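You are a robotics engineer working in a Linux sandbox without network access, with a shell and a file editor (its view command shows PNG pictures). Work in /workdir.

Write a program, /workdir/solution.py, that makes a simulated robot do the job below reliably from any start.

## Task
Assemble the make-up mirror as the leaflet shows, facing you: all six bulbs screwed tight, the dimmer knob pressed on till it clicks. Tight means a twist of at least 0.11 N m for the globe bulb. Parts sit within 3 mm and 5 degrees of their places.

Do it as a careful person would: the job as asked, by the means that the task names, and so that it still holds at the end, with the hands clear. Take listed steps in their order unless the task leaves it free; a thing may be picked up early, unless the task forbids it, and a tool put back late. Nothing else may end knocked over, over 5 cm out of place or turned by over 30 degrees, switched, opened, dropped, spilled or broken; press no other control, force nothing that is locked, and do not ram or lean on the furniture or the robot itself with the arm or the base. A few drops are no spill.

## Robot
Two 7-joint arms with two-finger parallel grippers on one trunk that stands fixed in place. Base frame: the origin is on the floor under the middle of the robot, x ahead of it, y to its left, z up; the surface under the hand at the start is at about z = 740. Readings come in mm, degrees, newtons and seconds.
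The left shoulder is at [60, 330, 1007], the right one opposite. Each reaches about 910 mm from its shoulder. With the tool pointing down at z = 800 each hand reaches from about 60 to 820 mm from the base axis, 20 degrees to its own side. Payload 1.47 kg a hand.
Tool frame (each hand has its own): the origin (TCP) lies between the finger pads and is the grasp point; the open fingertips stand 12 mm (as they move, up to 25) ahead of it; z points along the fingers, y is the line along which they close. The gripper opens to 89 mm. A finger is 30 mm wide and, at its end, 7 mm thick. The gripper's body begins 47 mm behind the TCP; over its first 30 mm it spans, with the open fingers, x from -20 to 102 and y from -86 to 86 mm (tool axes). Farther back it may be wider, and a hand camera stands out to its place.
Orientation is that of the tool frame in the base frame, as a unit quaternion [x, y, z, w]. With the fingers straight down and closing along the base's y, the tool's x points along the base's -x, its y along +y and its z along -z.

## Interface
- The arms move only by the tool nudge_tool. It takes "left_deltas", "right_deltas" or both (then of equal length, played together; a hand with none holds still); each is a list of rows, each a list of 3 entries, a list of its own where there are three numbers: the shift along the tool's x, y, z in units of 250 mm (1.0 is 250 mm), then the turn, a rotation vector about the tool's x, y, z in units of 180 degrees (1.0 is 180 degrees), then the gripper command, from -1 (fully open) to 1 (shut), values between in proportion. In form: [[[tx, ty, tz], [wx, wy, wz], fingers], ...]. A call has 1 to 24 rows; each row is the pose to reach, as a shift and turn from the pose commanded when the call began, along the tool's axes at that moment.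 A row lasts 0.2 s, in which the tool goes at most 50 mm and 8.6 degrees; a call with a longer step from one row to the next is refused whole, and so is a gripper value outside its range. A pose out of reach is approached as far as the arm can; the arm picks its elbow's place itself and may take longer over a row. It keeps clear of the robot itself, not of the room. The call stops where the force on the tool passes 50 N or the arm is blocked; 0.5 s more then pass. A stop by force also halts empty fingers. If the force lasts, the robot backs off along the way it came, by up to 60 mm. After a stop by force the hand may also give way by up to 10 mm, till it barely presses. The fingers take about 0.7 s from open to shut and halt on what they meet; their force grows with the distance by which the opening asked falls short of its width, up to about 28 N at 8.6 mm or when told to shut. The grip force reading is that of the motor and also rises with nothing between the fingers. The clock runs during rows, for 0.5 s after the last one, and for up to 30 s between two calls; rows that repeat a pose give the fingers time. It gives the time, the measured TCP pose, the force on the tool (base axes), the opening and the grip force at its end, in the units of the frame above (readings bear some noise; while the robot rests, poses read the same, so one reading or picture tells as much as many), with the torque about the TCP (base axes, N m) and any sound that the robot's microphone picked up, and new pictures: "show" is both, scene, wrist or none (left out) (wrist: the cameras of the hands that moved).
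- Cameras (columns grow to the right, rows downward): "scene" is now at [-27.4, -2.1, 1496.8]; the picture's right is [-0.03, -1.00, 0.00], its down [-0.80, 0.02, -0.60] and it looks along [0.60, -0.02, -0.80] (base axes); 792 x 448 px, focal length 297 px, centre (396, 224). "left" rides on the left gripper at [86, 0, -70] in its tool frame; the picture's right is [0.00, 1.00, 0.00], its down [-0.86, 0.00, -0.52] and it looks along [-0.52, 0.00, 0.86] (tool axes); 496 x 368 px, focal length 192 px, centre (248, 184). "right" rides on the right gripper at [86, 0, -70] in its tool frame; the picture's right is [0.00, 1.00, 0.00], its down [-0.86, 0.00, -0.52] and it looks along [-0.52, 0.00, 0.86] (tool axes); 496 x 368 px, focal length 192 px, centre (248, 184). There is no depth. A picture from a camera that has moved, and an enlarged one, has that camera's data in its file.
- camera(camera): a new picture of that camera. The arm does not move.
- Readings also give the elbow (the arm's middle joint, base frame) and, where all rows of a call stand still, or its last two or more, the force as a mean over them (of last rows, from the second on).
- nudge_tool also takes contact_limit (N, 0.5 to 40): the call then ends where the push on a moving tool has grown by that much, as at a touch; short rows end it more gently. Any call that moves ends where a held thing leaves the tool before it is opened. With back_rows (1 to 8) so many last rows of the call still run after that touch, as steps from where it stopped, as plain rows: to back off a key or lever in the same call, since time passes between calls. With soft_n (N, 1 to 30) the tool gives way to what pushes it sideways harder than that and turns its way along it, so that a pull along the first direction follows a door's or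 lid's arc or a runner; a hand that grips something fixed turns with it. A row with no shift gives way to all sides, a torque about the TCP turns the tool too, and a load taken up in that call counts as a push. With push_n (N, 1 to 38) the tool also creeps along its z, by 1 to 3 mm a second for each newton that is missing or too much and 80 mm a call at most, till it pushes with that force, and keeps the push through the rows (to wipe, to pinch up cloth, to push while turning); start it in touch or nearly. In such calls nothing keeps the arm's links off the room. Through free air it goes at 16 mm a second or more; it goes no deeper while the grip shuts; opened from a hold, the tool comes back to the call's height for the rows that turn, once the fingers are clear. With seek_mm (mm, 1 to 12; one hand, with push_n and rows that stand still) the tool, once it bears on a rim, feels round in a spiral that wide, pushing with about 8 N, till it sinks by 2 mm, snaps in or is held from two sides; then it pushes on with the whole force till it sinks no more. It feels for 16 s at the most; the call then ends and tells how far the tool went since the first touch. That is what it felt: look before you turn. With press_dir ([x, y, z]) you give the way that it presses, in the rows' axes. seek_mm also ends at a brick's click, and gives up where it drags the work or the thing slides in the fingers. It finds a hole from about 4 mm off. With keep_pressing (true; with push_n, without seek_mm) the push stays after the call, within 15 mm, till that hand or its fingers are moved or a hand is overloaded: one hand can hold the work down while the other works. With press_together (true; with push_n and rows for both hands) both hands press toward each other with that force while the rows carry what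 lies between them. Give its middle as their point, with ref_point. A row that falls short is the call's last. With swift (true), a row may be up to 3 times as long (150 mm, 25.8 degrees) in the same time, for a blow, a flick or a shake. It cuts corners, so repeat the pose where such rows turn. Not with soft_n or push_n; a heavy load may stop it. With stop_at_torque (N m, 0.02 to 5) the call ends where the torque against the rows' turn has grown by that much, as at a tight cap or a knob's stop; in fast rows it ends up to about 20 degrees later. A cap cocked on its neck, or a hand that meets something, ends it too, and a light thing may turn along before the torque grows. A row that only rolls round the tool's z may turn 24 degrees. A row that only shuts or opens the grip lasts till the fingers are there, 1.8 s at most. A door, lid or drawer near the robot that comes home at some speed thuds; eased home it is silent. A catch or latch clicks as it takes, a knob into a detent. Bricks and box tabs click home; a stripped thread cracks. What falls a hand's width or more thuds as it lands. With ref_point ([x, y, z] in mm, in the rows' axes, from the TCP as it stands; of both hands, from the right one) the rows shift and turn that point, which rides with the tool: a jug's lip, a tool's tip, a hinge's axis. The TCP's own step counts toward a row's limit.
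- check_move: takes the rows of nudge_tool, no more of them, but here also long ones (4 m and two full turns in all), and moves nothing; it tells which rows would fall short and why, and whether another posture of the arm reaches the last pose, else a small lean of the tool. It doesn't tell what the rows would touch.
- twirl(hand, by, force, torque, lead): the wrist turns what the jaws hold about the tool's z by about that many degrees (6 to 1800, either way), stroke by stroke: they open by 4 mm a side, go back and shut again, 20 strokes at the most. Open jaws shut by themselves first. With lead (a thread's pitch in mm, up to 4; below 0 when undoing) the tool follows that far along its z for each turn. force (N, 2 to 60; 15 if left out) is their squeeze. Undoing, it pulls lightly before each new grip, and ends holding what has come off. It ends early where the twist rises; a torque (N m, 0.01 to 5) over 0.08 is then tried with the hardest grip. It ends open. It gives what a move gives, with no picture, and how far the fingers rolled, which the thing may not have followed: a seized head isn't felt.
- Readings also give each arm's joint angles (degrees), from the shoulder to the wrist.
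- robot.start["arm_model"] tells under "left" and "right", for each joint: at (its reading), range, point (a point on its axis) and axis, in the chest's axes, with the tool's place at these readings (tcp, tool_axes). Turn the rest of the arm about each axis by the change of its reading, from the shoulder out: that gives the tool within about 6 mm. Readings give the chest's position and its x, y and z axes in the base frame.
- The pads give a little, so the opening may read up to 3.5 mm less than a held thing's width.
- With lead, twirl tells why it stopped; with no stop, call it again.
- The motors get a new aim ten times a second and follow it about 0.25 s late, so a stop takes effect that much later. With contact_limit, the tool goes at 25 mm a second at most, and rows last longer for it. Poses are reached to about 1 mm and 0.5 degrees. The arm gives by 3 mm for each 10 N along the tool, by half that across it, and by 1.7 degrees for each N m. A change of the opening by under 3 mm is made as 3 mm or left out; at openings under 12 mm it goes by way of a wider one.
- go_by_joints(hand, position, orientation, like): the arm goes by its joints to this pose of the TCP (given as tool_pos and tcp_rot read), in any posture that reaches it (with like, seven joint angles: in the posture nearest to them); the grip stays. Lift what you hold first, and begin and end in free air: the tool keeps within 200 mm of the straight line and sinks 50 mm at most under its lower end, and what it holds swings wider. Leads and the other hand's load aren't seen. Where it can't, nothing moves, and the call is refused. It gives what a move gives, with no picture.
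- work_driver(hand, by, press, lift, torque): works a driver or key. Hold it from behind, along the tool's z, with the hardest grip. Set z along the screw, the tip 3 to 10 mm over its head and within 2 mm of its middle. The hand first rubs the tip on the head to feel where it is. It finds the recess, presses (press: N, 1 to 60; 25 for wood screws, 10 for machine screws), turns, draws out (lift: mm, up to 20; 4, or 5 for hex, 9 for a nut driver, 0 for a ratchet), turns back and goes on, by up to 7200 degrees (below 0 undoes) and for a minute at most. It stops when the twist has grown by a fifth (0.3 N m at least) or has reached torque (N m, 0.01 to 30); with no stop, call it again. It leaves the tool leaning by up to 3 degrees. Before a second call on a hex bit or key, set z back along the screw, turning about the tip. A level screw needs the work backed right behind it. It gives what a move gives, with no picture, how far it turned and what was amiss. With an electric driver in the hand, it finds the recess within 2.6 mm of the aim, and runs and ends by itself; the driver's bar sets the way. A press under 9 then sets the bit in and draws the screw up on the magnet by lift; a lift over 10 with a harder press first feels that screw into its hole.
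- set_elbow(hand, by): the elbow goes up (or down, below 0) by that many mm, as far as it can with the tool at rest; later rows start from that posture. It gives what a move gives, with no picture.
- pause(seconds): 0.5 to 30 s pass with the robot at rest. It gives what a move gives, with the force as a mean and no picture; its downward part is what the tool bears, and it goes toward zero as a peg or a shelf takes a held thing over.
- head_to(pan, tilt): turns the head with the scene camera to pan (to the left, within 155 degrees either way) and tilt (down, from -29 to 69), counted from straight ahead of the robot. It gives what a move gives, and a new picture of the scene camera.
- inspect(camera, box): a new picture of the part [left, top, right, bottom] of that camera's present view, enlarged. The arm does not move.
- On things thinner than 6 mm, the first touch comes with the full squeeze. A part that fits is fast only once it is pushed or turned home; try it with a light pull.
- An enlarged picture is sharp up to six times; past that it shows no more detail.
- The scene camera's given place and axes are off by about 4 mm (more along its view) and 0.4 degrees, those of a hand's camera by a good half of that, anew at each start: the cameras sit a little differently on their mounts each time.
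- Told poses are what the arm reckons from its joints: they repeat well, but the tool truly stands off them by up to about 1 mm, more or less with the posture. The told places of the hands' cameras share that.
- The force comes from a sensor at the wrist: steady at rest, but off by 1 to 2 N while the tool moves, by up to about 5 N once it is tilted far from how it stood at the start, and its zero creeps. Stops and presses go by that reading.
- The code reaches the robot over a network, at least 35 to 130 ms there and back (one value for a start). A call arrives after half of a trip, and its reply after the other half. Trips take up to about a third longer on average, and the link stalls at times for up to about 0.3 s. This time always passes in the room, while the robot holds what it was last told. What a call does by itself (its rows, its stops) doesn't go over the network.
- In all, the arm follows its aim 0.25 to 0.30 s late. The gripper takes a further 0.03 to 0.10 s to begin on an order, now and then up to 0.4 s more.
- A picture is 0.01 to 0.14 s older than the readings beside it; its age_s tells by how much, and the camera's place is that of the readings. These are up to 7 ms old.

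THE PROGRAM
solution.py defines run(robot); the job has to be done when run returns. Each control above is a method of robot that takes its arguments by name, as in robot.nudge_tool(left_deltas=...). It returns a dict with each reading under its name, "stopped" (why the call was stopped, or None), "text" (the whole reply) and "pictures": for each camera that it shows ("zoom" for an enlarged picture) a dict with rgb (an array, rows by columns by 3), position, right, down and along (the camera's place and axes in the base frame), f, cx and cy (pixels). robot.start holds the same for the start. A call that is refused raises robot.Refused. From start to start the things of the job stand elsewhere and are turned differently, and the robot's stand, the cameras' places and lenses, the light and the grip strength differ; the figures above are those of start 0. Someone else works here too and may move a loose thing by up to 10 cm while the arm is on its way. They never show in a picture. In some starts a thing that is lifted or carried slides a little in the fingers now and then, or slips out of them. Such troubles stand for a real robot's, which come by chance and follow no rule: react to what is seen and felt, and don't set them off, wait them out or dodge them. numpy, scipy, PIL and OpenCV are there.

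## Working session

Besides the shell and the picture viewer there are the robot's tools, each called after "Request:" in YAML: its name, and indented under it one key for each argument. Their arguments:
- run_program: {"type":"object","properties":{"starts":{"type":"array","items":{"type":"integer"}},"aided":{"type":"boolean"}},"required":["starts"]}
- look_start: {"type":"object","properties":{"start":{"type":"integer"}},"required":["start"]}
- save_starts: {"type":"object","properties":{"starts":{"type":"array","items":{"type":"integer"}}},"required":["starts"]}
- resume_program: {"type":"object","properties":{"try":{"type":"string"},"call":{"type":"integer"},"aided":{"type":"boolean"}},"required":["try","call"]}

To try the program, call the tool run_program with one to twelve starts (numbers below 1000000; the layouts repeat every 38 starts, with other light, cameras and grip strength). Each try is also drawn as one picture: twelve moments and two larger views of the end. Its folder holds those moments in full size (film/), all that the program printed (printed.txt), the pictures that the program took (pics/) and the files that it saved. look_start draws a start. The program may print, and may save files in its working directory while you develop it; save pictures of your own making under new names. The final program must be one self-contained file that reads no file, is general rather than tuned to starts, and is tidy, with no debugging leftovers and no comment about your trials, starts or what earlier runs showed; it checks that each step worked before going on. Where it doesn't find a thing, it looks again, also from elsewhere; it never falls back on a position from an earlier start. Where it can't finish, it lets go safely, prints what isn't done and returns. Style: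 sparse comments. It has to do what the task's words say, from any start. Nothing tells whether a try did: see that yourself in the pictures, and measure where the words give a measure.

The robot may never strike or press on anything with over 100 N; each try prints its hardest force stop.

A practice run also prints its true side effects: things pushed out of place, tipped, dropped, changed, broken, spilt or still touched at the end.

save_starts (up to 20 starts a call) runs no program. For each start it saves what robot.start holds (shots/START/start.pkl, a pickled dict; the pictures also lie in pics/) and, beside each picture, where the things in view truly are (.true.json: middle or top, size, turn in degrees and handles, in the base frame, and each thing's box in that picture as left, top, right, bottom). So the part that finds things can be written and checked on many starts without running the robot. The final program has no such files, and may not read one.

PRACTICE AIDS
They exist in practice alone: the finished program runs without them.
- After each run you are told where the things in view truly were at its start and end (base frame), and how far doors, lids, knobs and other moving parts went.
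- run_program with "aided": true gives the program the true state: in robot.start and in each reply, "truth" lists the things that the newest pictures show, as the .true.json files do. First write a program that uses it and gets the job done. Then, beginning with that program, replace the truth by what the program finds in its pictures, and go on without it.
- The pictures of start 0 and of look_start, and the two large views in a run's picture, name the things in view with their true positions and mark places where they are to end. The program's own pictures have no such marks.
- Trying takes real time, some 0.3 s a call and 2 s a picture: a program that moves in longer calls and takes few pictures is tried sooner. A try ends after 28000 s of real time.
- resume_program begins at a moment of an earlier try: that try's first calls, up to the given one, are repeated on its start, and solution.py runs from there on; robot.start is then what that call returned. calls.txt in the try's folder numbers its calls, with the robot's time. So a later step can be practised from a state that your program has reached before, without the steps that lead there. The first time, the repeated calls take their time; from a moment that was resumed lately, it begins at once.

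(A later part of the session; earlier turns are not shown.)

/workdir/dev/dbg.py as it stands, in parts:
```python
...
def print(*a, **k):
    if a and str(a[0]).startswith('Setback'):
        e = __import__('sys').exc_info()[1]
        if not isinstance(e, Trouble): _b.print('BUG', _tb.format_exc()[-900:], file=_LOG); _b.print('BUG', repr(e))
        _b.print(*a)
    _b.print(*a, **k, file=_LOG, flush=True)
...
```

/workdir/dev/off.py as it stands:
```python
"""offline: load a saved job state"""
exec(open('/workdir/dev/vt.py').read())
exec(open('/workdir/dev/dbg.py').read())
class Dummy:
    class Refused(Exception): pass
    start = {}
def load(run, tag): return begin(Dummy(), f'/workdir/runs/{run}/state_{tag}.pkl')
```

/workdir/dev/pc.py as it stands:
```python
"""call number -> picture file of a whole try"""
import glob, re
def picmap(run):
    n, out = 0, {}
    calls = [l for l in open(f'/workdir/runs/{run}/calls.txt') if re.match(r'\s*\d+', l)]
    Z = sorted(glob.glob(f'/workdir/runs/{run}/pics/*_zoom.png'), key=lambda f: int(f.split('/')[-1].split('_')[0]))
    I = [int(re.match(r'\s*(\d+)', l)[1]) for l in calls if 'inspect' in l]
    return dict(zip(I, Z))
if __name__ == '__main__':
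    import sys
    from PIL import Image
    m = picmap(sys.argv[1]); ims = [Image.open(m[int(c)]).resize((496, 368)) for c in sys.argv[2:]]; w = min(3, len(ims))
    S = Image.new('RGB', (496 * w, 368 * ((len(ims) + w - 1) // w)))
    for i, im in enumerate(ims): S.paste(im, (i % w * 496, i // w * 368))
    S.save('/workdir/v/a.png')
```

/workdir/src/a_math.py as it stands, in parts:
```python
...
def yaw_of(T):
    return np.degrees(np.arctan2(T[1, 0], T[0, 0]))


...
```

```bash
cd /workdir; python3 dev/pc.py 036_start52 374 493 494 2>&1 | tail -1; grep -n -A22 "^#373 " runs/036_start52/log.txt | sed 's/ q=\[[^]]*\]//; s/like=\[[^]]*\]//' | cut -c1-170; grep -n -B32 -A22 "^#492 " runs/036_start52/log.txt | sed 's/ q=\[[^]]*\]//; s/like=\[[^]]*\]//' | cut -c1-170; grep -n "bulb 23" runs/036_start52/log.txt | cut -c1-140
```

```text
464:#373 t=586.4 nudg14 R  p=[453.9 -305.2 866.4] F=[0.9 -0.2 -0.2] T=[0.04 0.12 0.00] op=50.7 
465-!! take: the bulb is not where it was
466-!! fit_bulb: the bulb is not where it was
467-Setback: the bulb is not where it was.
468->> clear_hand left
469->> clear_hand right
470->> survey
471-#375 t=588.1 go_b R  off=0 p=[412.2 -343.2 994.3] F=[0.7 0.1 -0.5] T=[0.00 0.10 0.00] op=50.7 
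472-#376 t=589.4 go_b R  off=0 p=[316.2 -366.0 1102.4] F=[0.8 -0.1 -0.7] T=[0.02 0.13 0.01] op=50.7 
473-    bulb 27 at [592.5 -314.1 757.3] err [19.5 -10.1 -20.7] yaw -26.6/-17.0 tilt 0.0/0 (#382)
474-    bulb 28 at [478.2 173.7 778.3] err [1.2 1.7 0.3] yaw -26.6/-117.0 tilt 0.0/0 (#382)
475-    bulb 29 at [537.8 173.4 778.3] err [0.8 1.4 0.3] yaw -26.6/-171.0 tilt 0.0/0 (#382)
476-    bulb 30 at [601.1 180.8 778.3] err [2.1 3.8 0.3] yaw -26.6/97.0 tilt 0.0/13 (#382)
477-    bulb 31 at [478.9 -312.1 757.3] err [16.9 -4.1 -15.7] yaw -26.6/-81.0 tilt 0.0/53 (#382)
478-    bulb 32 at [516.7 -340.0 757.3] err [1.7 -11.0 -6.7] yaw -26.6/-119.0 tilt 0.0/69 (#382)
479-== saved c382 at call 382
480-    knob at [583.1 -107.1 769.5] err [-0.9 -0.1 -0.5] yaw -89.8/-91.0 tilt 0.0/0 (#382)
481->> fit_bulb
482->> look_round right
483-#383 t=595.6 go_b R  off=0 p=[382.7 -354.7 1053.4] F=[1.3 -0.2 0.0] T=[0.05 0.17 -0.03] op=50.7 
484-#384 t=597.2 go_b R  off=1 p=[433.9 -329.0 989.8] F=[1.6 0.3 0.0] T=[-0.03 0.20 -0.11] op=50.7 
485-#385 t=598.7 go_b R  off=1 p=[458.3 -280.7 913.7] F=[1.8 -0.1 0.3] T=[0.05 0.23 -0.11] op=50.7 
486-#386 t=599.8 nudg2 R  p=[458.3 -281.5 912.8] F=[1.6 0.3 -0.4] T=[-0.06 0.19 -0.12] op=88.8 
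581-#463 t=708.9 go_b R  off=1 p=[253.6 -528.5 913.7] F=[1.8 -1.0 1.2] T=[0.18 0.07 -0.18] op=38.9 
582-#464 t=710.1 go_b R  off=1 p=[329.2 -548.4 938.0] F=[1.8 -1.0 0.0] T=[0.12 0.17 -0.21] op=38.9 
583-#465 t=711.2 go_b R  off=1 p=[409.4 -543.5 952.0] F=[2.2 -0.4 -0.3] T=[0.03 0.23 -0.22] op=38.9 
584-#466 t=712.4 go_b R  off=2 p=[485.9 -513.0 952.5] F=[2.2 0.1 -0.4] T=[-0.01 0.22 -0.23] op=38.9 
585-#467 t=713.7 go_b R  off=1 p=[547.7 -456.6 937.4] F=[2.1 1.0 -0.7] T=[-0.15 0.19 -0.25] op=38.9 
586-#468 t=715.0 go_b R  off=10 p=[586.6 -382.0 905.2] F=[1.8 1.4 -0.9] T=[-0.19 0.13 -0.23] op=38.9 
587-#469 t=716.4 go_b R  off=1 p=[591.7 -300.8 858.5] F=[1.8 1.8 -0.9] T=[-0.22 0.12 -0.22] op=38.9 
588->> check_hold right
589-   grasp [0.2 -0.1 14.7] axis [0.66 -0.00 0.75]
590-    bulb 33 at [600.8 -303.4 837.0] err [0.8 0.6 1.0] yaw 63.4/149.0 tilt 0.6/2 (#470)
591-#471 t=718.4 nudg4 R  p=[591.3 -300.7 814.8] F=[1.5 1.7 -0.9] T=[-0.22 0.09 -0.22] op=38.9 
592-#472 t=721.0 nudg10 R contact_limit=2.5 p=[591.1 -300.5 799.6] F=[1.6 1.7 0.2] T=[-0.22 0.15 -0.22] op=38.9 
593-#473 t=722.3 nudg1 R  p=[591.0 -300.5 799.5] F=[1.7 1.7 -0.7] T=[-0.21 0.13 -0.22] op=51.1 
594-#474 t=723.6 nudg3 R  p=[550.4 -285.7 847.4] F=[1.4 1.8 -0.4] T=[-0.19 0.14 -0.23] op=51.1 
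595->> take right bulb 31
596-#475 t=726.5 go_b R  off=3 p=[570.4 -332.6 942.1] F=[2.0 2.0 -0.7] T=[-0.23 0.14 -0.31] op=51.1 
597-#476 t=728.0 go_b R  off=3 p=[542.4 -351.3 952.9] F=[1.6 1.4 -0.7] T=[-0.20 0.14 -0.17] op=51.1 
598-#477 t=729.5 go_b R  off=0 p=[471.1 -306.7 865.9] F=[0.8 -0.1 -0.6] T=[0.03 0.10 0.00] op=51.1 
599-#479 t=730.7 nudg2 R  p=[461.4 -306.8 818.9] F=[0.5 0.3 -0.7] T=[-0.06 0.04 -0.02] op=51.1 
600-#480 t=733.0 nudg8 R contact_limit=5 p=[468.6 -307.0 787.3] F=[0.7 0.8 -0.7] T=[-0.13 0.06 -0.02] op=51.1 
601-#481 t=734.6 nudg1 R  p=[468.7 -307.0 787.3] F=[1.0 0.7 -0.8] T=[-0.11 0.10 -0.02] op=40.3 
602-   grasp [-0.6 0.0 7.9] axis [-0.00 0.00 1.00] tool [0.26 -0.03 -0.96]
603-#482 t=736.3 nudg5 R  p=[449.9 -304.5 854.9] F=[0.8 0.6 -1.1] T=[-0.08 0.07 -0.03] op=40.3 
604-   check_bulb: grasp [-1.30 -0.03 8.75] axis [0.152 -0.071 0.986]
605-#484 t=744.8 go_b R  off=3 p=[391.1 -348.4 842.4] F=[1.1 0.0 -0.4] T=[-0.04 0.15 -0.10] op=40.3 
606-#485 t=746.2 go_b R  off=3 p=[370.1 -402.2 897.1] F=[2.5 0.8 0.0] T=[-0.04 0.19 -0.34] op=40.3 
607-#486 t=747.5 go_b R  off=4 p=[368.8 -412.1 1003.0] F=[4.1 2.7 1.0] T=[0.16 0.04 -0.71] op=40.3 
608-#487 t=748.9 go_b R  off=3 p=[351.2 -359.1 1119.7] F=[5.1 4.3 2.0] T=[0.59 -0.29 -0.82] op=40.3 
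609-#488 t=750.2 go_b R  off=0 p=[285.5 -268.9 1207.7] F=[5.9 5.0 2.7] T=[0.87 -0.67 -0.57] op=40.3 
610-#489 t=751.4 go_b R  off=1 p=[367.7 -219.4 1157.5] F=[5.4 5.6 2.7] T=[0.86 -0.50 -0.65] op=40.3 
611-#490 t=752.6 go_b R  off=1 p=[444.2 -177.8 1069.0] F=[5.3 6.2 1.9] T=[0.72 -0.34 -0.84] op=40.3 
612-#491 t=753.8 go_b R  off=1 p=[496.0 -145.7 957.6] F=[4.4 5.8 1.3] T=[0.42 -0.09 -0.89] op=40.3 
613:#492 t=755.0 go_b R  off=3 p=[517.5 -111.7 851.7] F=[3.4 5.4 0.4] T=[0.12 0.01 -0.85] op=40.3 
614-   face_socket: (np.int64(240), 135)
615-   see_socket: 5 [612.5 -115.0 855.1] z [-1.000 -0.004 0.025] vs seat [0.0 1.5 -3.3]
616-   check_bulb: grasp [-1.84 -0.42 8.58] axis [0.138 -0.077 0.987]
617-!! start_thread: the bulb sits askew in the fingers
618-!! fit_bulb: the bulb sits askew in the fingers
619-Setback: the bulb sits askew in the fingers.
620->> clear_hand left
621->> clear_hand right
622->> set_down right
623-#495 t=758.8 go_b R  off=1 p=[564.4 -222.5 943.9] F=[3.6 4.9 0.8] T=[0.24 0.02 -0.91] op=40.3 
624-#496 t=760.2 go_b R  off=3 p=[559.8 -327.0 1036.4] F=[4.6 4.2 1.3] T=[0.29 0.00 -0.92] op=40.3 
625-#497 t=761.7 go_b R  off=1 p=[520.0 -408.6 1108.1] F=[4.2 3.1 0.9] T=[0.16 0.05 -0.78] op=40.3 
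626-#498 t=763.1 go_b R  off=1 p=[484.1 -407.8 978.1] F=[2.8 1.9 0.0] T=[-0.07 0.20 -0.42] op=40.3 
627-#499 t=764.6 go_b R  off=1 p=[450.2 -368.0 890.2] F=[2.0 0.4 -0.5] T=[-0.07 0.22 -0.18] op=40.3 
628-#500 t=766.0 go_b R  off=1 p=[445.2 -321.5 850.2] F=[1.2 0.0 -0.8] T=[-0.02 0.13 -0.04] op=40.3 
629-#501 t=767.5 go_b R  off=4 p=[468.4 -305.9 847.2] F=[0.4 0.7 -0.8] T=[-0.11 0.03 -0.03] op=40.3 
630-#502 t=768.8 nudg3 R  p=[468.2 -306.5 803.9] F=[0.8 0.4 -1.1] T=[-0.05 0.07 -0.02] op=40.3 
631-#503 t=771.5 nudg10 R contact_limit=2.5 p=[468.6 -306.4 787.4] F=[1.2 0.5 -0.9] T=[-0.07 0.14 -0.02] op=40.3 
632-#504 t=772.5 nudg10 R contact_limit=2.5 p=[468.9 -306.3 787.4] F=[1.1 0.6 -0.9] T=[-0.10 0.12 -0.02] op=40.3 stopped in row 2 (right hand): the force on the tool chan
633-#505 t=773.6 nudg1 R  p=[468.9 -306.3 787.3] F=[0.9 0.8 -1.1] T=[-0.12 0.08 -0.03] op=50.3 
634-#506 t=776.9 nudg5 R contact_limit=15 p=[452.8 -305.6 849.9] F=[0.8 0.7 -1.0] T=[-0.10 0.08 -0.04] op=50.3 
635->> survey
109:    bulb 23 at [437.7 -425.7 749.3] err [7.7 3.3 -16.7] yaw -26.6/-42.0 tilt 0.0/123 (#93)
122:    bulb 23 at [431.3 -427.9 765.8] err [1.3 1.1 -0.2] yaw 103.8/-42.0 tilt 125.5/123 (#100)
184:>> stand_bulb right bulb 23
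185:>> take right bulb 23
199:    bulb 23 at [429.7 -428.7 818.7] err [0.7 1.3 -1.3] yaw 103.2/-43.0 tilt 123.4/122 (#159)
208:    bulb 23 at [440.3 -503.2 817.0] err [-0.7 -0.2 1.0] yaw -44.0/113.0 tilt 71.5/68 (#166)
240:    bulb 23 at [439.7 -500.5 756.3] err [-0.3 -0.5 0.3] yaw -49.5/116.0 tilt 70.7/70 (#192)
241:>> stand_bulb right bulb 23
242:>> take right bulb 23
257:    bulb 23 at [438.2 -500.3 810.5] err [-1.8 -0.3 -0.5] yaw -48.7/115.0 tilt 66.8/69 (#205)
261:    bulb 23 at [453.8 -303.7 838.0] err [0.8 2.3 1.0] yaw 153.6/-66.0 tilt 0.3/2 (#207)
463:>> take right bulb 23
```

View /workdir/v/a.png

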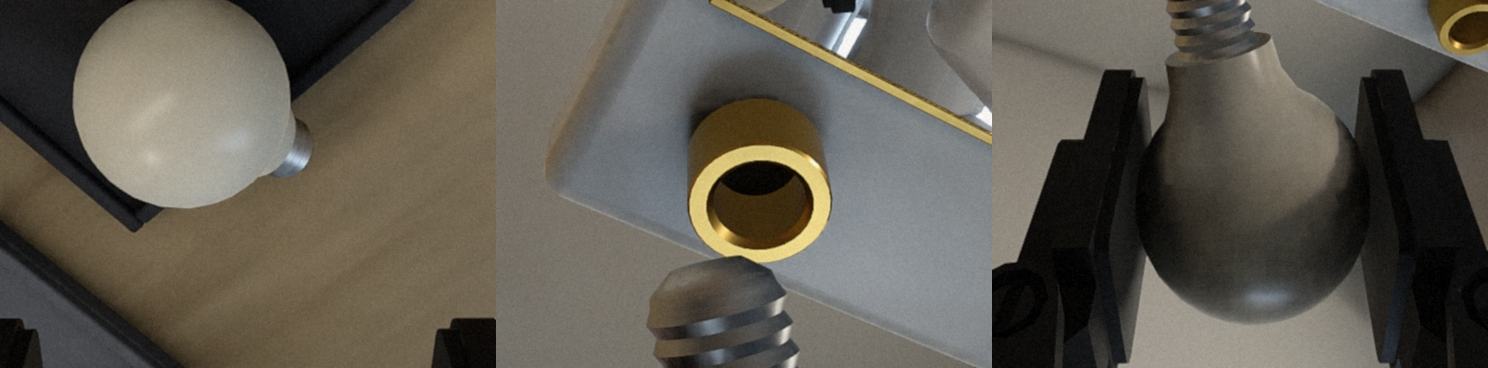

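```bash
cd /workdir; sed -n '184,345p' runs/036_start52/log.txt | sed 's/ q=\[[^]]*\]//; s/like=\[[^]]*\]//; s/ T=\[[^]]*\]//' | grep -v "go_b" | cut -c1-150
```

```text
>> stand_bulb right bulb 23
>> take right bulb 23
#153 t=233.6 nudg2 R  p=[496.6 -421.1 824.3] F=[0.9 -0.7 1.4] op=50.7 
#155 t=234.7 nudg1 R  p=[472.2 -422.5 795.3] F=[1.0 -0.6 1.4] op=50.7 
#156 t=236.9 nudg8 R contact_limit=5 p=[451.0 -426.6 771.9] F=[0.6 -0.8 2.1] op=50.7 
#157 t=238.6 nudg1 R  p=[451.4 -426.8 772.1] F=[1.0 -0.7 4.3] op=40.3 
   grasp [-0.2 0.9 17.7] axis [0.96 0.25 0.13] tool [-0.67 -0.08 -0.74]
#158 t=240.3 nudg5 R  p=[450.1 -427.1 826.1] F=[0.9 -1.0 0.9] op=40.3 
>> check_hold right
   grasp [-0.4 0.1 18.1] axis [0.95 0.26 0.15]
    bulb 23 at [429.7 -428.7 818.7] err [0.7 1.3 -1.3] yaw 103.2/-43.0 tilt 123.4/122 (#159)
>> check_hold right
   grasp [-0.7 -0.1 18.4] axis [0.96 0.26 0.11]
    bulb 23 at [440.3 -503.2 817.0] err [-0.7 -0.2 1.0] yaw -44.0/113.0 tilt 71.5/68 (#166)
#167 t=252.2 nudg4 R  p=[434.7 -505.5 794.2] F=[0.9 -0.4 0.4] op=40.3 
#168 t=254.9 nudg10 R contact_limit=2.5 p=[435.0 -505.0 778.5] F=[0.7 -0.7 0.1] op=40.3 stopped in row 10 (right hand): the force on the tool changed 
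#169 t=256.0 nudg1 R  p=[435.1 -505.0 778.5] F=[0.9 -0.4 0.2] op=50.7 
#170 t=257.4 nudg3 R  p=[436.9 -484.2 839.7] F=[0.7 -0.4 0.2] op=50.7 
>> stand_bulb right bulb 22
>> take right bulb 22
#177 t=268.5 nudg1 R  p=[449.2 -259.5 803.9] F=[1.7 0.2 0.9] op=50.7 
#178 t=270.8 nudg8 R contact_limit=5 p=[451.4 -281.1 781.0] F=[1.4 1.6 1.6] op=50.7 
#179 t=272.6 nudg1 R  p=[451.7 -282.7 781.6] F=[1.7 1.1 3.3] op=39.6 
   grasp [-1.7 0.4 14.3] axis [0.72 -0.01 0.70] tool [0.05 -0.67 -0.74]
#180 t=274.3 nudg5 R  p=[451.6 -282.7 835.5] F=[1.5 0.3 0.3] op=39.6 
>> check_hold right
   grasp [0.3 0.1 17.4] axis [0.74 0.01 0.68]
    bulb 22 at [453.2 -304.6 823.1] err [0.2 1.4 -0.9] yaw -176.9/-103.0 tilt 89.4/87 (#181)
>> check_hold right
   grasp [0.6 0.2 17.2] axis [0.80 0.01 0.60]
    bulb 22 at [514.1 -304.8 839.0] err [1.1 1.2 1.0] yaw -176.5/-94.0 tilt 5.6/2 (#185)
#186 t=282.8 nudg4 R  p=[511.9 -317.7 815.9] F=[0.5 2.0 0.7] op=39.6 
#187 t=285.5 nudg10 R contact_limit=2.5 p=[512.7 -317.9 800.8] F=[0.4 2.0 1.6] op=39.6 stopped in row 10 (right hand): the force on the tool changed b
#188 t=286.6 nudg1 R  p=[512.7 -317.9 800.8] F=[0.6 1.7 0.9] op=50.7 
#189 t=287.8 nudg3 R  p=[508.8 -369.7 839.8] F=[0.4 1.9 1.1] op=50.7 
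>> look_round right
#190 t=291.8 nudg12 R  p=[450.1 -477.9 906.0] F=[0.9 -0.5 0.4] op=88.8 
    bulb 23 at [439.7 -500.5 756.3] err [-0.3 -0.5 0.3] yaw -49.5/116.0 tilt 70.7/70 (#192)
>> stand_bulb right bulb 23
>> take right bulb 23
#199 t=306.8 nudg2 R  p=[413.8 -520.9 840.6] F=[0.3 0.6 -0.3] op=50.7 
#201 t=308.7 nudg1 R  p=[422.5 -514.3 803.9] F=[0.2 0.4 -0.2] op=50.7 
#202 t=310.9 nudg8 R contact_limit=5 p=[428.9 -508.4 772.9] F=[0.4 0.6 -0.2] op=50.7 
#203 t=312.2 nudg1 R  p=[428.9 -508.0 773.0] F=[0.4 0.4 -0.6] op=38.9 
   grasp [-1.1 0.2 13.8] axis [0.82 -0.00 0.58] tool [0.21 0.16 -0.96]
#204 t=313.9 nudg5 R  p=[428.7 -508.6 828.2] F=[0.2 0.4 -0.4] op=38.9 
>> check_hold right
   grasp [-1.5 -0.1 14.0] axis [0.78 -0.01 0.62]
    bulb 23 at [438.2 -500.3 810.5] err [-1.8 -0.3 -0.5] yaw -48.7/115.0 tilt 66.8/69 (#205)
#206 t=320.2 nudg22 R  p=[447.6 -314.3 856.3] F=[0.7 2.1 0.1] op=38.9 
>> check_hold right
   grasp [-0.8 0.0 14.0] axis [0.78 -0.02 0.62]
    bulb 23 at [453.8 -303.7 838.0] err [0.8 2.3 1.0] yaw 153.6/-66.0 tilt 0.3/2 (#207)
#208 t=322.3 nudg4 R  p=[447.7 -314.2 813.4] F=[0.8 2.4 0.5] op=38.9 
#209 t=324.8 nudg10 R contact_limit=2.5 p=[448.1 -314.8 800.9] F=[0.5 2.1 0.4] op=38.9 stopped in row 9 (right hand): the force on the tool changed by
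#210 t=325.9 nudg1 R  p=[447.2 -314.5 800.9] F=[0.6 2.1 0.1] op=51.1 
#211 t=327.2 nudg3 R  p=[421.3 -358.3 841.6] F=[0.7 2.4 0.2] op=51.1 
>> look_round right
#216 t=334.7 nudg2 R  p=[602.7 -288.7 912.4] F=[0.7 1.4 -0.7] op=88.8 
    bulb 22 at [513.8 -304.1 778.3] err [-1.2 24.9 14.3] yaw -176.6/-120.0 tilt 0.0/69 (#218)
    bulb 25 at [632.9 -297.1 765.2] err [0.9 1.9 1.2] yaw 157.5/-45.0 tilt 69.1/69 (#218)
>> stand_bulb right bulb 25
>> take right bulb 25
#223 t=346.1 nudg2 R  p=[653.2 -249.9 841.5] F=[1.4 -0.8 0.3] op=50.7 
#225 t=347.2 nudg1 R  p=[645.6 -266.8 808.8] F=[1.4 -0.9 0.1] op=50.7 
#226 t=349.5 nudg8 R contact_limit=5 p=[639.0 -282.4 779.8] F=[1.6 -0.7 0.5] op=50.7 
#227 t=351.1 nudg1 R  p=[639.0 -282.4 779.7] F=[1.6 -0.7 0.5] op=39.2 
   grasp [-0.1 0.2 13.1] axis [0.64 0.01 0.77] tool [-0.18 -0.46 -0.87]
#228 t=352.9 nudg5 R  p=[638.7 -282.4 835.4] F=[1.3 -0.7 0.3] op=39.2 
>> check_hold right
   grasp [-1.1 -0.1 14.5] axis [0.65 0.01 0.76]
    bulb 25 at [633.0 -296.9 819.0] err [1.0 2.1 -1.0] yaw 157.6/-46.0 tilt 70.3/69 (#229)
#230 t=358.1 nudg12 R  p=[579.8 -312.6 857.9] F=[0.4 -0.1 1.0] op=39.2 
>> check_hold right
   grasp [-1.1 0.1 14.1] axis [0.66 0.01 0.75]
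    bulb 25 at [574.7 -303.7 837.6] err [-0.3 1.3 0.6] yaw -146.8/-17.0 tilt 1.1/2 (#231)
#232 t=360.2 nudg4 R  p=[578.7 -313.7 815.7] F=[0.7 -0.1 0.8] op=39.2 
#233 t=362.9 nudg10 R contact_limit=2.5 p=[578.6 -313.7 799.8] F=[0.6 0.2 1.7] op=39.2 stopped in row 10 (right hand): the force on the tool changed b
#234 t=363.9 nudg1 R  p=[578.6 -313.7 799.8] F=[0.4 0.2 1.1] op=50.7 
#235 t=365.4 nudg3 R  p=[600.9 -350.6 848.0] F=[0.5 0.0 1.2] op=50.7 
>> stand_bulb left bulb 24
>> take left bulb 24
#242 t=379.9 nudg2 L  p=[637.0 175.6 849.5] F=[-0.6 0.9 0.2] op=51.1 
#244 t=381.8 nudg1 L  p=[643.1 170.5 811.8] F=[-0.6 0.5 -0.4] op=51.1 
#245 t=384.9 nudg8 L contact_limit=5 p=[650.4 163.9 778.9] F=[-0.8 0.3 0.3] op=51.1 
#246 t=386.5 nudg1 L  p=[649.6 164.1 779.9] F=[-0.8 0.5 0.2] op=38.9 
   grasp [0.3 -0.4 13.4] axis [0.83 -0.00 0.56] tool [0.19 -0.17 -0.97]
#247 t=388.2 nudg5 L  p=[649.9 163.6 834.7] F=[-0.9 0.5 -0.3] op=38.9 
>> check_hold left
   grasp [-0.3 0.2 14.0] axis [0.80 -0.01 0.60]
    bulb 24 at [659.6 155.4 818.2] err [-1.4 1.4 -0.8] yaw -126.3/-71.0 tilt 68.1/70 (#248)
#249 t=394.6 nudg18 L  p=[529.7 170.3 855.6] F=[-3.3 -0.9 0.2] op=38.9 
>> check_hold left
   grasp [0.4 0.0 13.7] axis [0.80 -0.01 0.59]
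    bulb 24 at [539.4 174.8 837.4] err [0.4 0.8 0.4] yaw 123.4/-171.0 tilt 0.6/2 (#250)
#251 t=396.6 nudg4 L  p=[529.0 171.7 813.5] F=[-3.0 -0.6 0.1] op=38.9 
#252 t=399.4 nudg10 L contact_limit=2.5 p=[530.6 171.5 797.2] F=[-3.2 -0.5 1.4] op=38.9 stopped in row 10 (left hand): the force on the tool changed b
#253 t=400.4 nudg1 L  p=[530.5 171.6 797.2] F=[-3.3 -0.7 0.5] op=51.1 
#254 t=401.8 nudg3 L  p=[481.3 153.8 836.0] F=[-3.2 -0.8 0.3] op=51.1 
>> look_round left
#259 t=408.8 nudg2 L  p=[377.1 124.9 905.0] F=[-0.1 0.6 -0.1] op=88.8 
    bulb 26 at [381.5 87.2 757.4] err [-1.5 0.2 1.4] yaw -90.6/81.0 tilt 69.7/69 (#261)
>> stand_bulb left bulb 26
>> take left bulb 26
#264 t=416.5 nudg2 L  p=[334.8 113.3 837.7] F=[-1.2 0.7 0.1] op=50.7 
#266 t=417.6 nudg1 L  p=[350.6 101.6 802.9] F=[-1.1 0.9 0.3] op=50.7 
#267 t=419.9 nudg8 L contact_limit=5 p=[364.4 92.9 777.4] F=[-1.1 0.6 -0.1] op=50.7 
#268 t=421.5 nudg1 L  p=[364.3 92.9 777.5] F=[-1.0 0.6 0.5] op=39.6 
   grasp [-0.3 1.0 20.2] axis [-0.14 -0.68 0.72] tool [0.41 -0.29 -0.86]
#269 t=423.2 nudg5 L  p=[374.1 102.7 832.5] F=[-1.4 0.6 -0.5] op=39.6 
>> check_hold left
   grasp [-0.9 0.0 20.8] axis [-0.16 -0.67 0.73]
    bulb 26 at [392.5 97.5 811.4] err [-1.5 0.5 0.4] yaw -89.8/82.0 tilt 67.8/69 (#270)
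```

```bash
cd /workdir; grep -n inspect runs/036_start52/calls.txt | awk '{print $1}' | cut -d: -f2 | tr '\n' ' ' | cut -c1-700; echo; python3 dev/pc.py 036_start52 100 185 207 217 218 231 387 388 389 2>&1 | tail -1
```

```text
14 15 16 17 18 19 20 21 26 28 30 36 38 40 47 48 49 50 51 52 53 54 59 70 73 74 75 77 86 87 88 89 90 91 92 93 98 99 100 101 103 108 110 112 114 126 127 128 130 135 137 139 144 154 159 166 176 181 185 191 192 200 205 207 217 218 224 229 231 243 248 250 260 261 265 270 275 281 282 286 291 299 306 307 308 309 316 321 326 337 350 358 359 368 374 377 378 379 380 381 382 387 388 389 390 392 393 394 395 397 398 399 400 402 403 404 405 407 412 419 431 436 438 452 453 455 460 470 478 483 493 494 512 513 514 515 516 521 522 523 529 534 537 543 548 553 554 557 559 563 569 575 581 587 594 600 617 622 633 634 637 640 642 645 651 658 675 676 680 685 695 696 699 702 704 707 713 720 740 741 742 744 749 756 75
```

View /workdir/v/a.png

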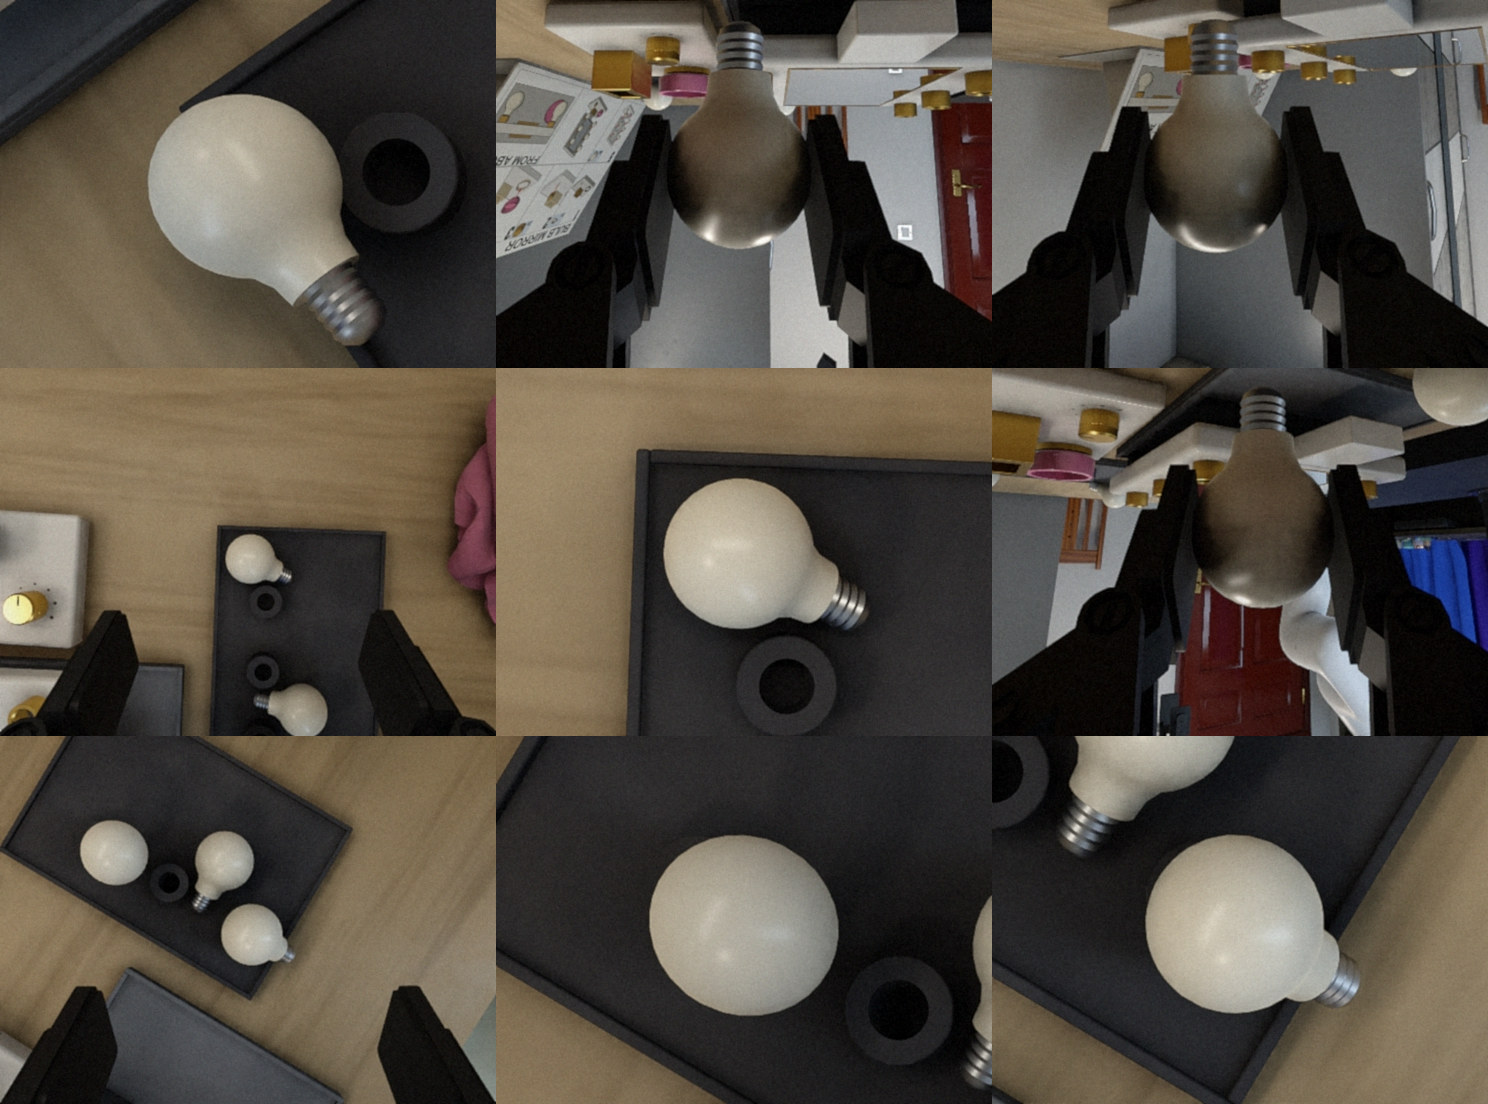

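```bash
cd /workdir; cat src/e_find.py; ls runs/036_start52/*.pkl; cat > /tmp/q.py <<'EOF'
exec(open('/workdir/dev/off.py').read())
import glob,re
for f in sorted(glob.glob('/workdir/runs/036_start52/state_c*.pkl'), key=lambda f:int(re.findall(r'c(\d+)\.pkl',f)[0]))[:8]:
    tag=f.split('state_')[1][:-4]
    job=load('036_start52',tag)
    print(tag,[(n,np.round(T[:2,3],1).tolist(), round(yaw_of(T),1)) for n,T in job.places.items() if n.startswith(('board','holder')) and T[1,3]<0])
EOF
FAKE=1 python3 /tmp/q.py
```

```text
# ---------------------------------------------------------------- finding things

def best(found):
    return max(found, key=lambda f: f[0], default=(0, None))


def spun(point, yaws, anchor=(0, 0, 0)):
    return [shift(point) @ turn(Z, yaw) @ shift(np.negative(anchor)) for yaw in yaws]


def within(T, half, points):
    return (np.abs(apply(inv(T), points)[..., :2]) < half).all(-1)


def level(point, z):
    return np.array([point[0], point[1], z])


def settle(picture, outline, T, yaw=2):
    """Refines the pose of something that stands level at a known height."""
    return fit([picture], outline, T, (5, 5, .3, .05, .05, yaw), 4)


def find_table(picture):
    """The middle of the table's front edge."""
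    point = np.array([280, 0, TABLE])
    for way in (Y, X, Y):
        point = max((point + s * way for s in range(-260, 261, 3)), key=lambda p: evidence(picture, table_outline, shift(p)))
    return point


def find_cloth(picture, centre, reach):
    """Boxes round large pink heaps."""
    points, layers, seen = picture.from_above(level(centre, TABLE + 20), reach, 8)
    pink = layers @ np.float32(PINK)
    count, labels = cv2.connectedComponents(((pink > np.median(pink[seen]) + .45) & seen).astype('u1'))
    heaps = [points[labels == i] for i in range(1, count) if (labels == i).sum() > 130]
    return [(shift((h.min(0) + h.max(0)) / 2), (*np.ptp(h, axis=0)[:2] / 2, 50), 0) for h in heaps]


def find_frame(picture, centre, reach):
    spots = blobs(picture, GOLD, 9, level(centre, FRAME_REST + 19), reach + 120, 20)
    layout, guesses = SOCKETS * [1, 1, 0], []
    for a in spots:
        for b in spots[np.abs(norm(spots - a) - 90) < 8]:
            yaw = np.degrees(np.arctan2(*(a - b)[1::-1])) - 90
            for socket in layout[:4]:
                T = spun(level(a, FRAME_REST), [yaw], socket)[0]
                misses = norm(apply(T, layout)[:, None, :2] - spots[:, :2]).min(1)
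                guesses.append((np.exp(-(misses / 10) ** 2).sum(), T))
    score, T = best(match(picture, frame_outline, [T @ turn(Z, a) for a in (-2, 0, 2)], 8)
                    for _, T in sorted(guesses, key=lambda g: -g[0])[:6])
    if T is None:
        return score, T
    T = settle(picture, frame_outline, T)[1]
    return score, best((match(picture, tongue_outline, [F], 2)[0], F) for F in (T, T @ turn(Z, 180)))[1]


def find_foot(picture, centre, reach, free):
    spots = [p for p in blobs(picture, GOLD, 20, level(centre, TABLE + 42), reach + 30, 12) if free(p)][:4]
    score, T = best(match(picture, foot_outline, spun(p, range(0, 360, 10), SLOT - 12 * Z), 16, 4) for p in spots)
    if T is None:
        return score, T
    score, T = match(picture, foot_outline, [T @ turn(Z, a) for a in range(-8, 9, 2)], 8)
    return score, settle(picture, foot_outline, T)[1]


def find_boards(picture, centre, reach, free):
    found = []
    for p in [p for p in blobs(picture, DARK, 60, level(centre, BOARD_TOP), reach, 12) if free(p)][:5]:
        score, T = match(picture, board_outline, spun(p, range(-90, 90, 6)), 60, 6)
        score, T = match(picture, board_outline, [T @ turn(Z, a) for a in range(-4, 5, 2)], 8)
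        if score > .4:
            found.append((score, settle(picture, board_outline, T)[1]))
    return distinct(found, 140)[:2]


def holders_on(picture, board):
    """The three holders' mouths, whichever way round the board lies."""
    def score(places):
        return sum(match(picture, holder_outline, [shift(p)], 2, 1)[0] for p in places)
    return max((apply(board, HOLDERS * [a, b, 1]) for a in (1, -1) for b in (1, -1)), key=score)


def find_leaflet(picture, centre, reach):
    score, T = best(match(picture, leaflet_outline, spun(level(centre, TABLE) + (x, y, 0), range(-24, 25, 4)), 48, 8)
                    for x in range(0, reach, 100) for y in range(-reach, reach + 1, 100))
    return match(picture, leaflet_outline, [T @ turn(Z, a) for a in range(-4, 5)], 16)


def find_round(picture, outline, kind, radius, top, centre, reach, free):
    spots = [p for p in blobs(picture, kind, radius, level(centre, top - 3), reach, 16) if free(p)][:6]
    cell = min(2, 3 / picture.scale(centre))
    return best(match(picture, outline, [shift(level(p, top))], .7 * radius, cell) for p in spots)


def find_globes(picture, centre, reach, free):
    spots = [p for p in blobs(picture, PALE, GLOBE, level(centre, TABLE + 27), reach, 60) if free(p)]
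    eye = picture.pose[:3, 3]
    found = [match(picture, globe_outline, [shift(p + unit(eye - p) * d) for d in (0, -8, 10, 22)], 14) for p in spots]
    return distinct([f for f in found if f[0] > .4], 30)


def distinct(found, apart):
    kept = []
    for score, T in sorted(found, key=lambda f: -f[0]):
        if all(norm(T[:3, 3] - K[:3, 3]) > apart for _, K in kept):
            kept.append((score, T))
    return kept


def bulb_at(centre, axis):
    return pointing(centre, axis, np.cross(axis, (.1, .2, 1)))


def fit_globe(picture, centre):
    """Refines a globe's place: (share of its outline that fits, centre)."""
    view = pointing(centre, centre - picture.pose[:3, 3], X + .3 * Y)
    share, T = fit([picture], globe_outline, view, (4, 4, 15, 0, 0, 0), 3.5)
    return share, T[:3, 3]


def bulb_axis(views, guess=None):
    """The way from globe to base that suits these (picture, globe centre) best: (score, axis)."""
    def score(axis):
        return sum(evidence(picture, bulb_outline, bulb_at(centre, axis)) for picture, centre in views)

    def around(axis, step, n):
        T = bulb_at(np.zeros(3), axis)
        return [(T @ twist((0, 0, 0, a * step, b * step, 0)))[:3, 2] for a in range(-n, n + 1) for b in range(-n, n + 1)]

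    axes = around(guess, 8, 2) if guess is not None else [
        heading(a) * np.sin(t) - Z * np.cos(t) for t in np.radians([0, 18, 36, 54, 70, 85, 100, 115, 130, 150])
        for a in np.linspace(0, 360, int(1 + 40 * np.sin(t)), endpoint=False)]
    leads = sorted(axes, key=score)[-3:]
    return best((score(a), a) for lead in leads for a in around(lead, 3, 2))


def fit_bulb(picture, T, doubt=6):
    return fit([picture], bulb_outline, T, (2, 2, 2, doubt, doubt, 0), 2.5)


def fit_limb(picture, T, reach=12):
    """Finds a globe that lies close before the camera; its turn stays."""
    view = pointing(T[:3, 3], T[:3, 3] - picture.pose[:3, 3], picture.pose[:3, 0])
    axis = T[:3, 2] @ view[:3, :3]

    def outline(eye):
        rows = ball(eye, GLOBE, ANY, 64)
        return rows[rows[:, 6:9] @ axis < .75]

    guesses = [view] + [match(picture, outline, [view @ shift(0, 0, d)], reach, .7)[1] for d in range(-reach, reach + 1, 3)]
    share, view = max((fit([picture], outline, guess, (2, 2, 4, 0, 0, 0), 1.2) for guess in guesses),
                      key=lambda f: f[0] - .012 * norm(f[1][:3, 3] - T[:3, 3]))
    return share, pose(view[:3, 3], T[:3, :3])


def fit_carried(picture, T):
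    """Finds a bulb that is held from the side."""
    share, T = fit_limb(picture, T)
    return share, fit([picture], lambda eye: bulb_outline(eye) * (np.arange(12) < 9), T, (.2, .2, .2, 6, 6, 0), 2.5)[1]


def fit_held(picture, T):
    """Finds a bulb that is held end on."""
    T = fit_limb(picture, T)[1]
    leans = [T @ twist((0, 0, 0, a, b, 0)) for a in np.arange(-12, 13, 1.5) for b in np.arange(-12, 13, 1.5)]
    tips = distinct([(evidence(picture, held_outline, L), L @ shift(40 * Z)) for L in leans], 2.5)[:4]
    found = [fit([picture], held_outline, L, (1, 1, 1, 3, 3, 0), 1) for L in [T] + [tip @ shift(-40 * Z) for _, tip in tips]]
    return max(found, key=lambda f: f[0] - .004 * angle(f[1][:3, 2], T[:3, 2]))


def fit_collar(picture, B):
    """Finds the socket that a bulb points into: (share of it that fits, how far the globe stands out)."""
    def collar(out):
        return B @ shift(0, 0, out) @ turn(X, 180)
    out = max(np.arange(25, 47, .5), key=lambda out: match(picture, collar_outline(out), [collar(out)], 1, .5)[0])
    M = match(picture, collar_outline(out), [collar(out)], 2, .5)[1]
    share, M = fit([picture], collar_outline(out), M, (1, 1, 2, 0, 0, 0), 1.2)
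    return share, apply(inv(B), picture.on_plane(picture.project(M[:3, 3]), B[:3, 3], B[:3, 0]))[2]


def pointer_yaw(picture, T):
    """The knob's pose, turned so that its y runs along the dark pointer."""
    along, across = np.linspace(4.5, 10, 12), np.linspace(-2.2, 2.2, 23)
    T = min((T @ turn(Z, yaw) for yaw in range(0, 360, 3)),
            key=lambda K: picture.at(picture.project(apply(K, np.outer(along, Y))))[..., 0].sum())
    light = picture.at(picture.project(apply(T, along[:, None, None] * Y + across[:, None] * X)), True).sum(-1)
    dark = np.maximum(0, (light[:, [0, -1]].min(1) + light.min(1))[:, None] / 2 - light) + 1e-6
    slope = np.polyfit(along, dark @ across / dark.sum(1), 1)[0]
    return T @ turn(Z, -np.degrees(np.clip(slope, -.15, .15)))


def fit_foot(picture, T):
    return settle(picture, foot_outline, T)


def fit_dish(picture, T):
    return fit([picture], dish_outline, T, (3, 3, 1.5, 3, 3, 0), 4)


def fit_knob(picture, T):
    guesses = T, match(picture, chamfer_outline, [T], 9, .6)[1]
    share, T = best(fit([picture], chamfer_outline, guess, (3, 3, 1, 1.5, 1.5, 0), 1.5) for guess in guesses)
    return share, pointer_yaw(picture, T)
runs/036_start52/state_c119.pkl
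runs/036_start52/state_c144.pkl
runs/036_start52/state_c368.pkl
runs/036_start52/state_c382.pkl
runs/036_start52/state_c516.pkl
runs/036_start52/state_c54.pkl
runs/036_start52/state_c609.pkl
runs/036_start52/state_c668.pkl
runs/036_start52/state_c70.pkl
runs/036_start52/state_c732.pkl
runs/036_start52/state_c804.pkl
runs/036_start52/state_c850.pkl
runs/036_start52/state_c906.pkl
runs/036_start52/state_c93.pkl
c54 [('board 5', [528.9, -334.2], np.float64(-0.4)), ('holder 6', [454.1, -303.7], np.float64(0.0)), ('holder 7', [514.1, -304.1], np.float64(0.0)), ('holder 8', [574.1, -304.5], np.float64(0.0))]
c70 [('board 5', [528.9, -334.2], np.float64(-0.4)), ('holder 6', [454.1, -303.7], np.float64(0.0)), ('holder 7', [514.1, -304.1], np.float64(0.0)), ('holder 8', [574.1, -304.5], np.float64(0.0))]
c93 [('board 5', [528.6, -334.1], np.float64(-0.3)), ('holder 6', [453.8, -303.7], np.float64(0.0)), ('holder 7', [513.8, -304.1], np.float64(0.0)), ('holder 8', [573.8, -304.4], np.float64(0.0))]
c119 [('board 5', [528.6, -334.1], np.float64(-0.3)), ('holder 6', [453.8, -303.7], np.float64(0.0)), ('holder 7', [513.8, -304.1], np.float64(0.0)), ('holder 8', [573.8, -304.4], np.float64(0.0))]
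c144 [('board 5', [528.6, -334.1], np.float64(-0.3)), ('holder 6', [453.8, -303.7], np.float64(0.0)), ('holder 7', [513.8, -304.1], np.float64(0.0)), ('holder 8', [573.8, -304.4], np.float64(0.0))]
c368 [('board 5', [528.6, -334.1], np.float64(-0.3)), ('holder 6', [453.8, -303.7], np.float64(0.0)), ('holder 7', [513.8, -304.1], np.float64(0.0)), ('holder 8', [573.8, -304.4], np.float64(0.0))]
c382 [('board 5', [557.3, -335.8], np.float64(1.8)), ('holder 6', [481.4, -308.1], np.float64(0.0)), ('holder 7', [541.4, -306.2], np.float64(0.0)), ('holder 8', [601.4, -304.4], np.float64(0.0))]
c516 [('board 5', [557.4, -334.4], np.float64(1.7)), ('holder 6', [481.5, -306.7], np.float64(0.0)), ('holder 7', [541.5, -304.8], np.float64(0.0)), ('holder 8', [601.5, -303.0], np.float64(0.0))]
```

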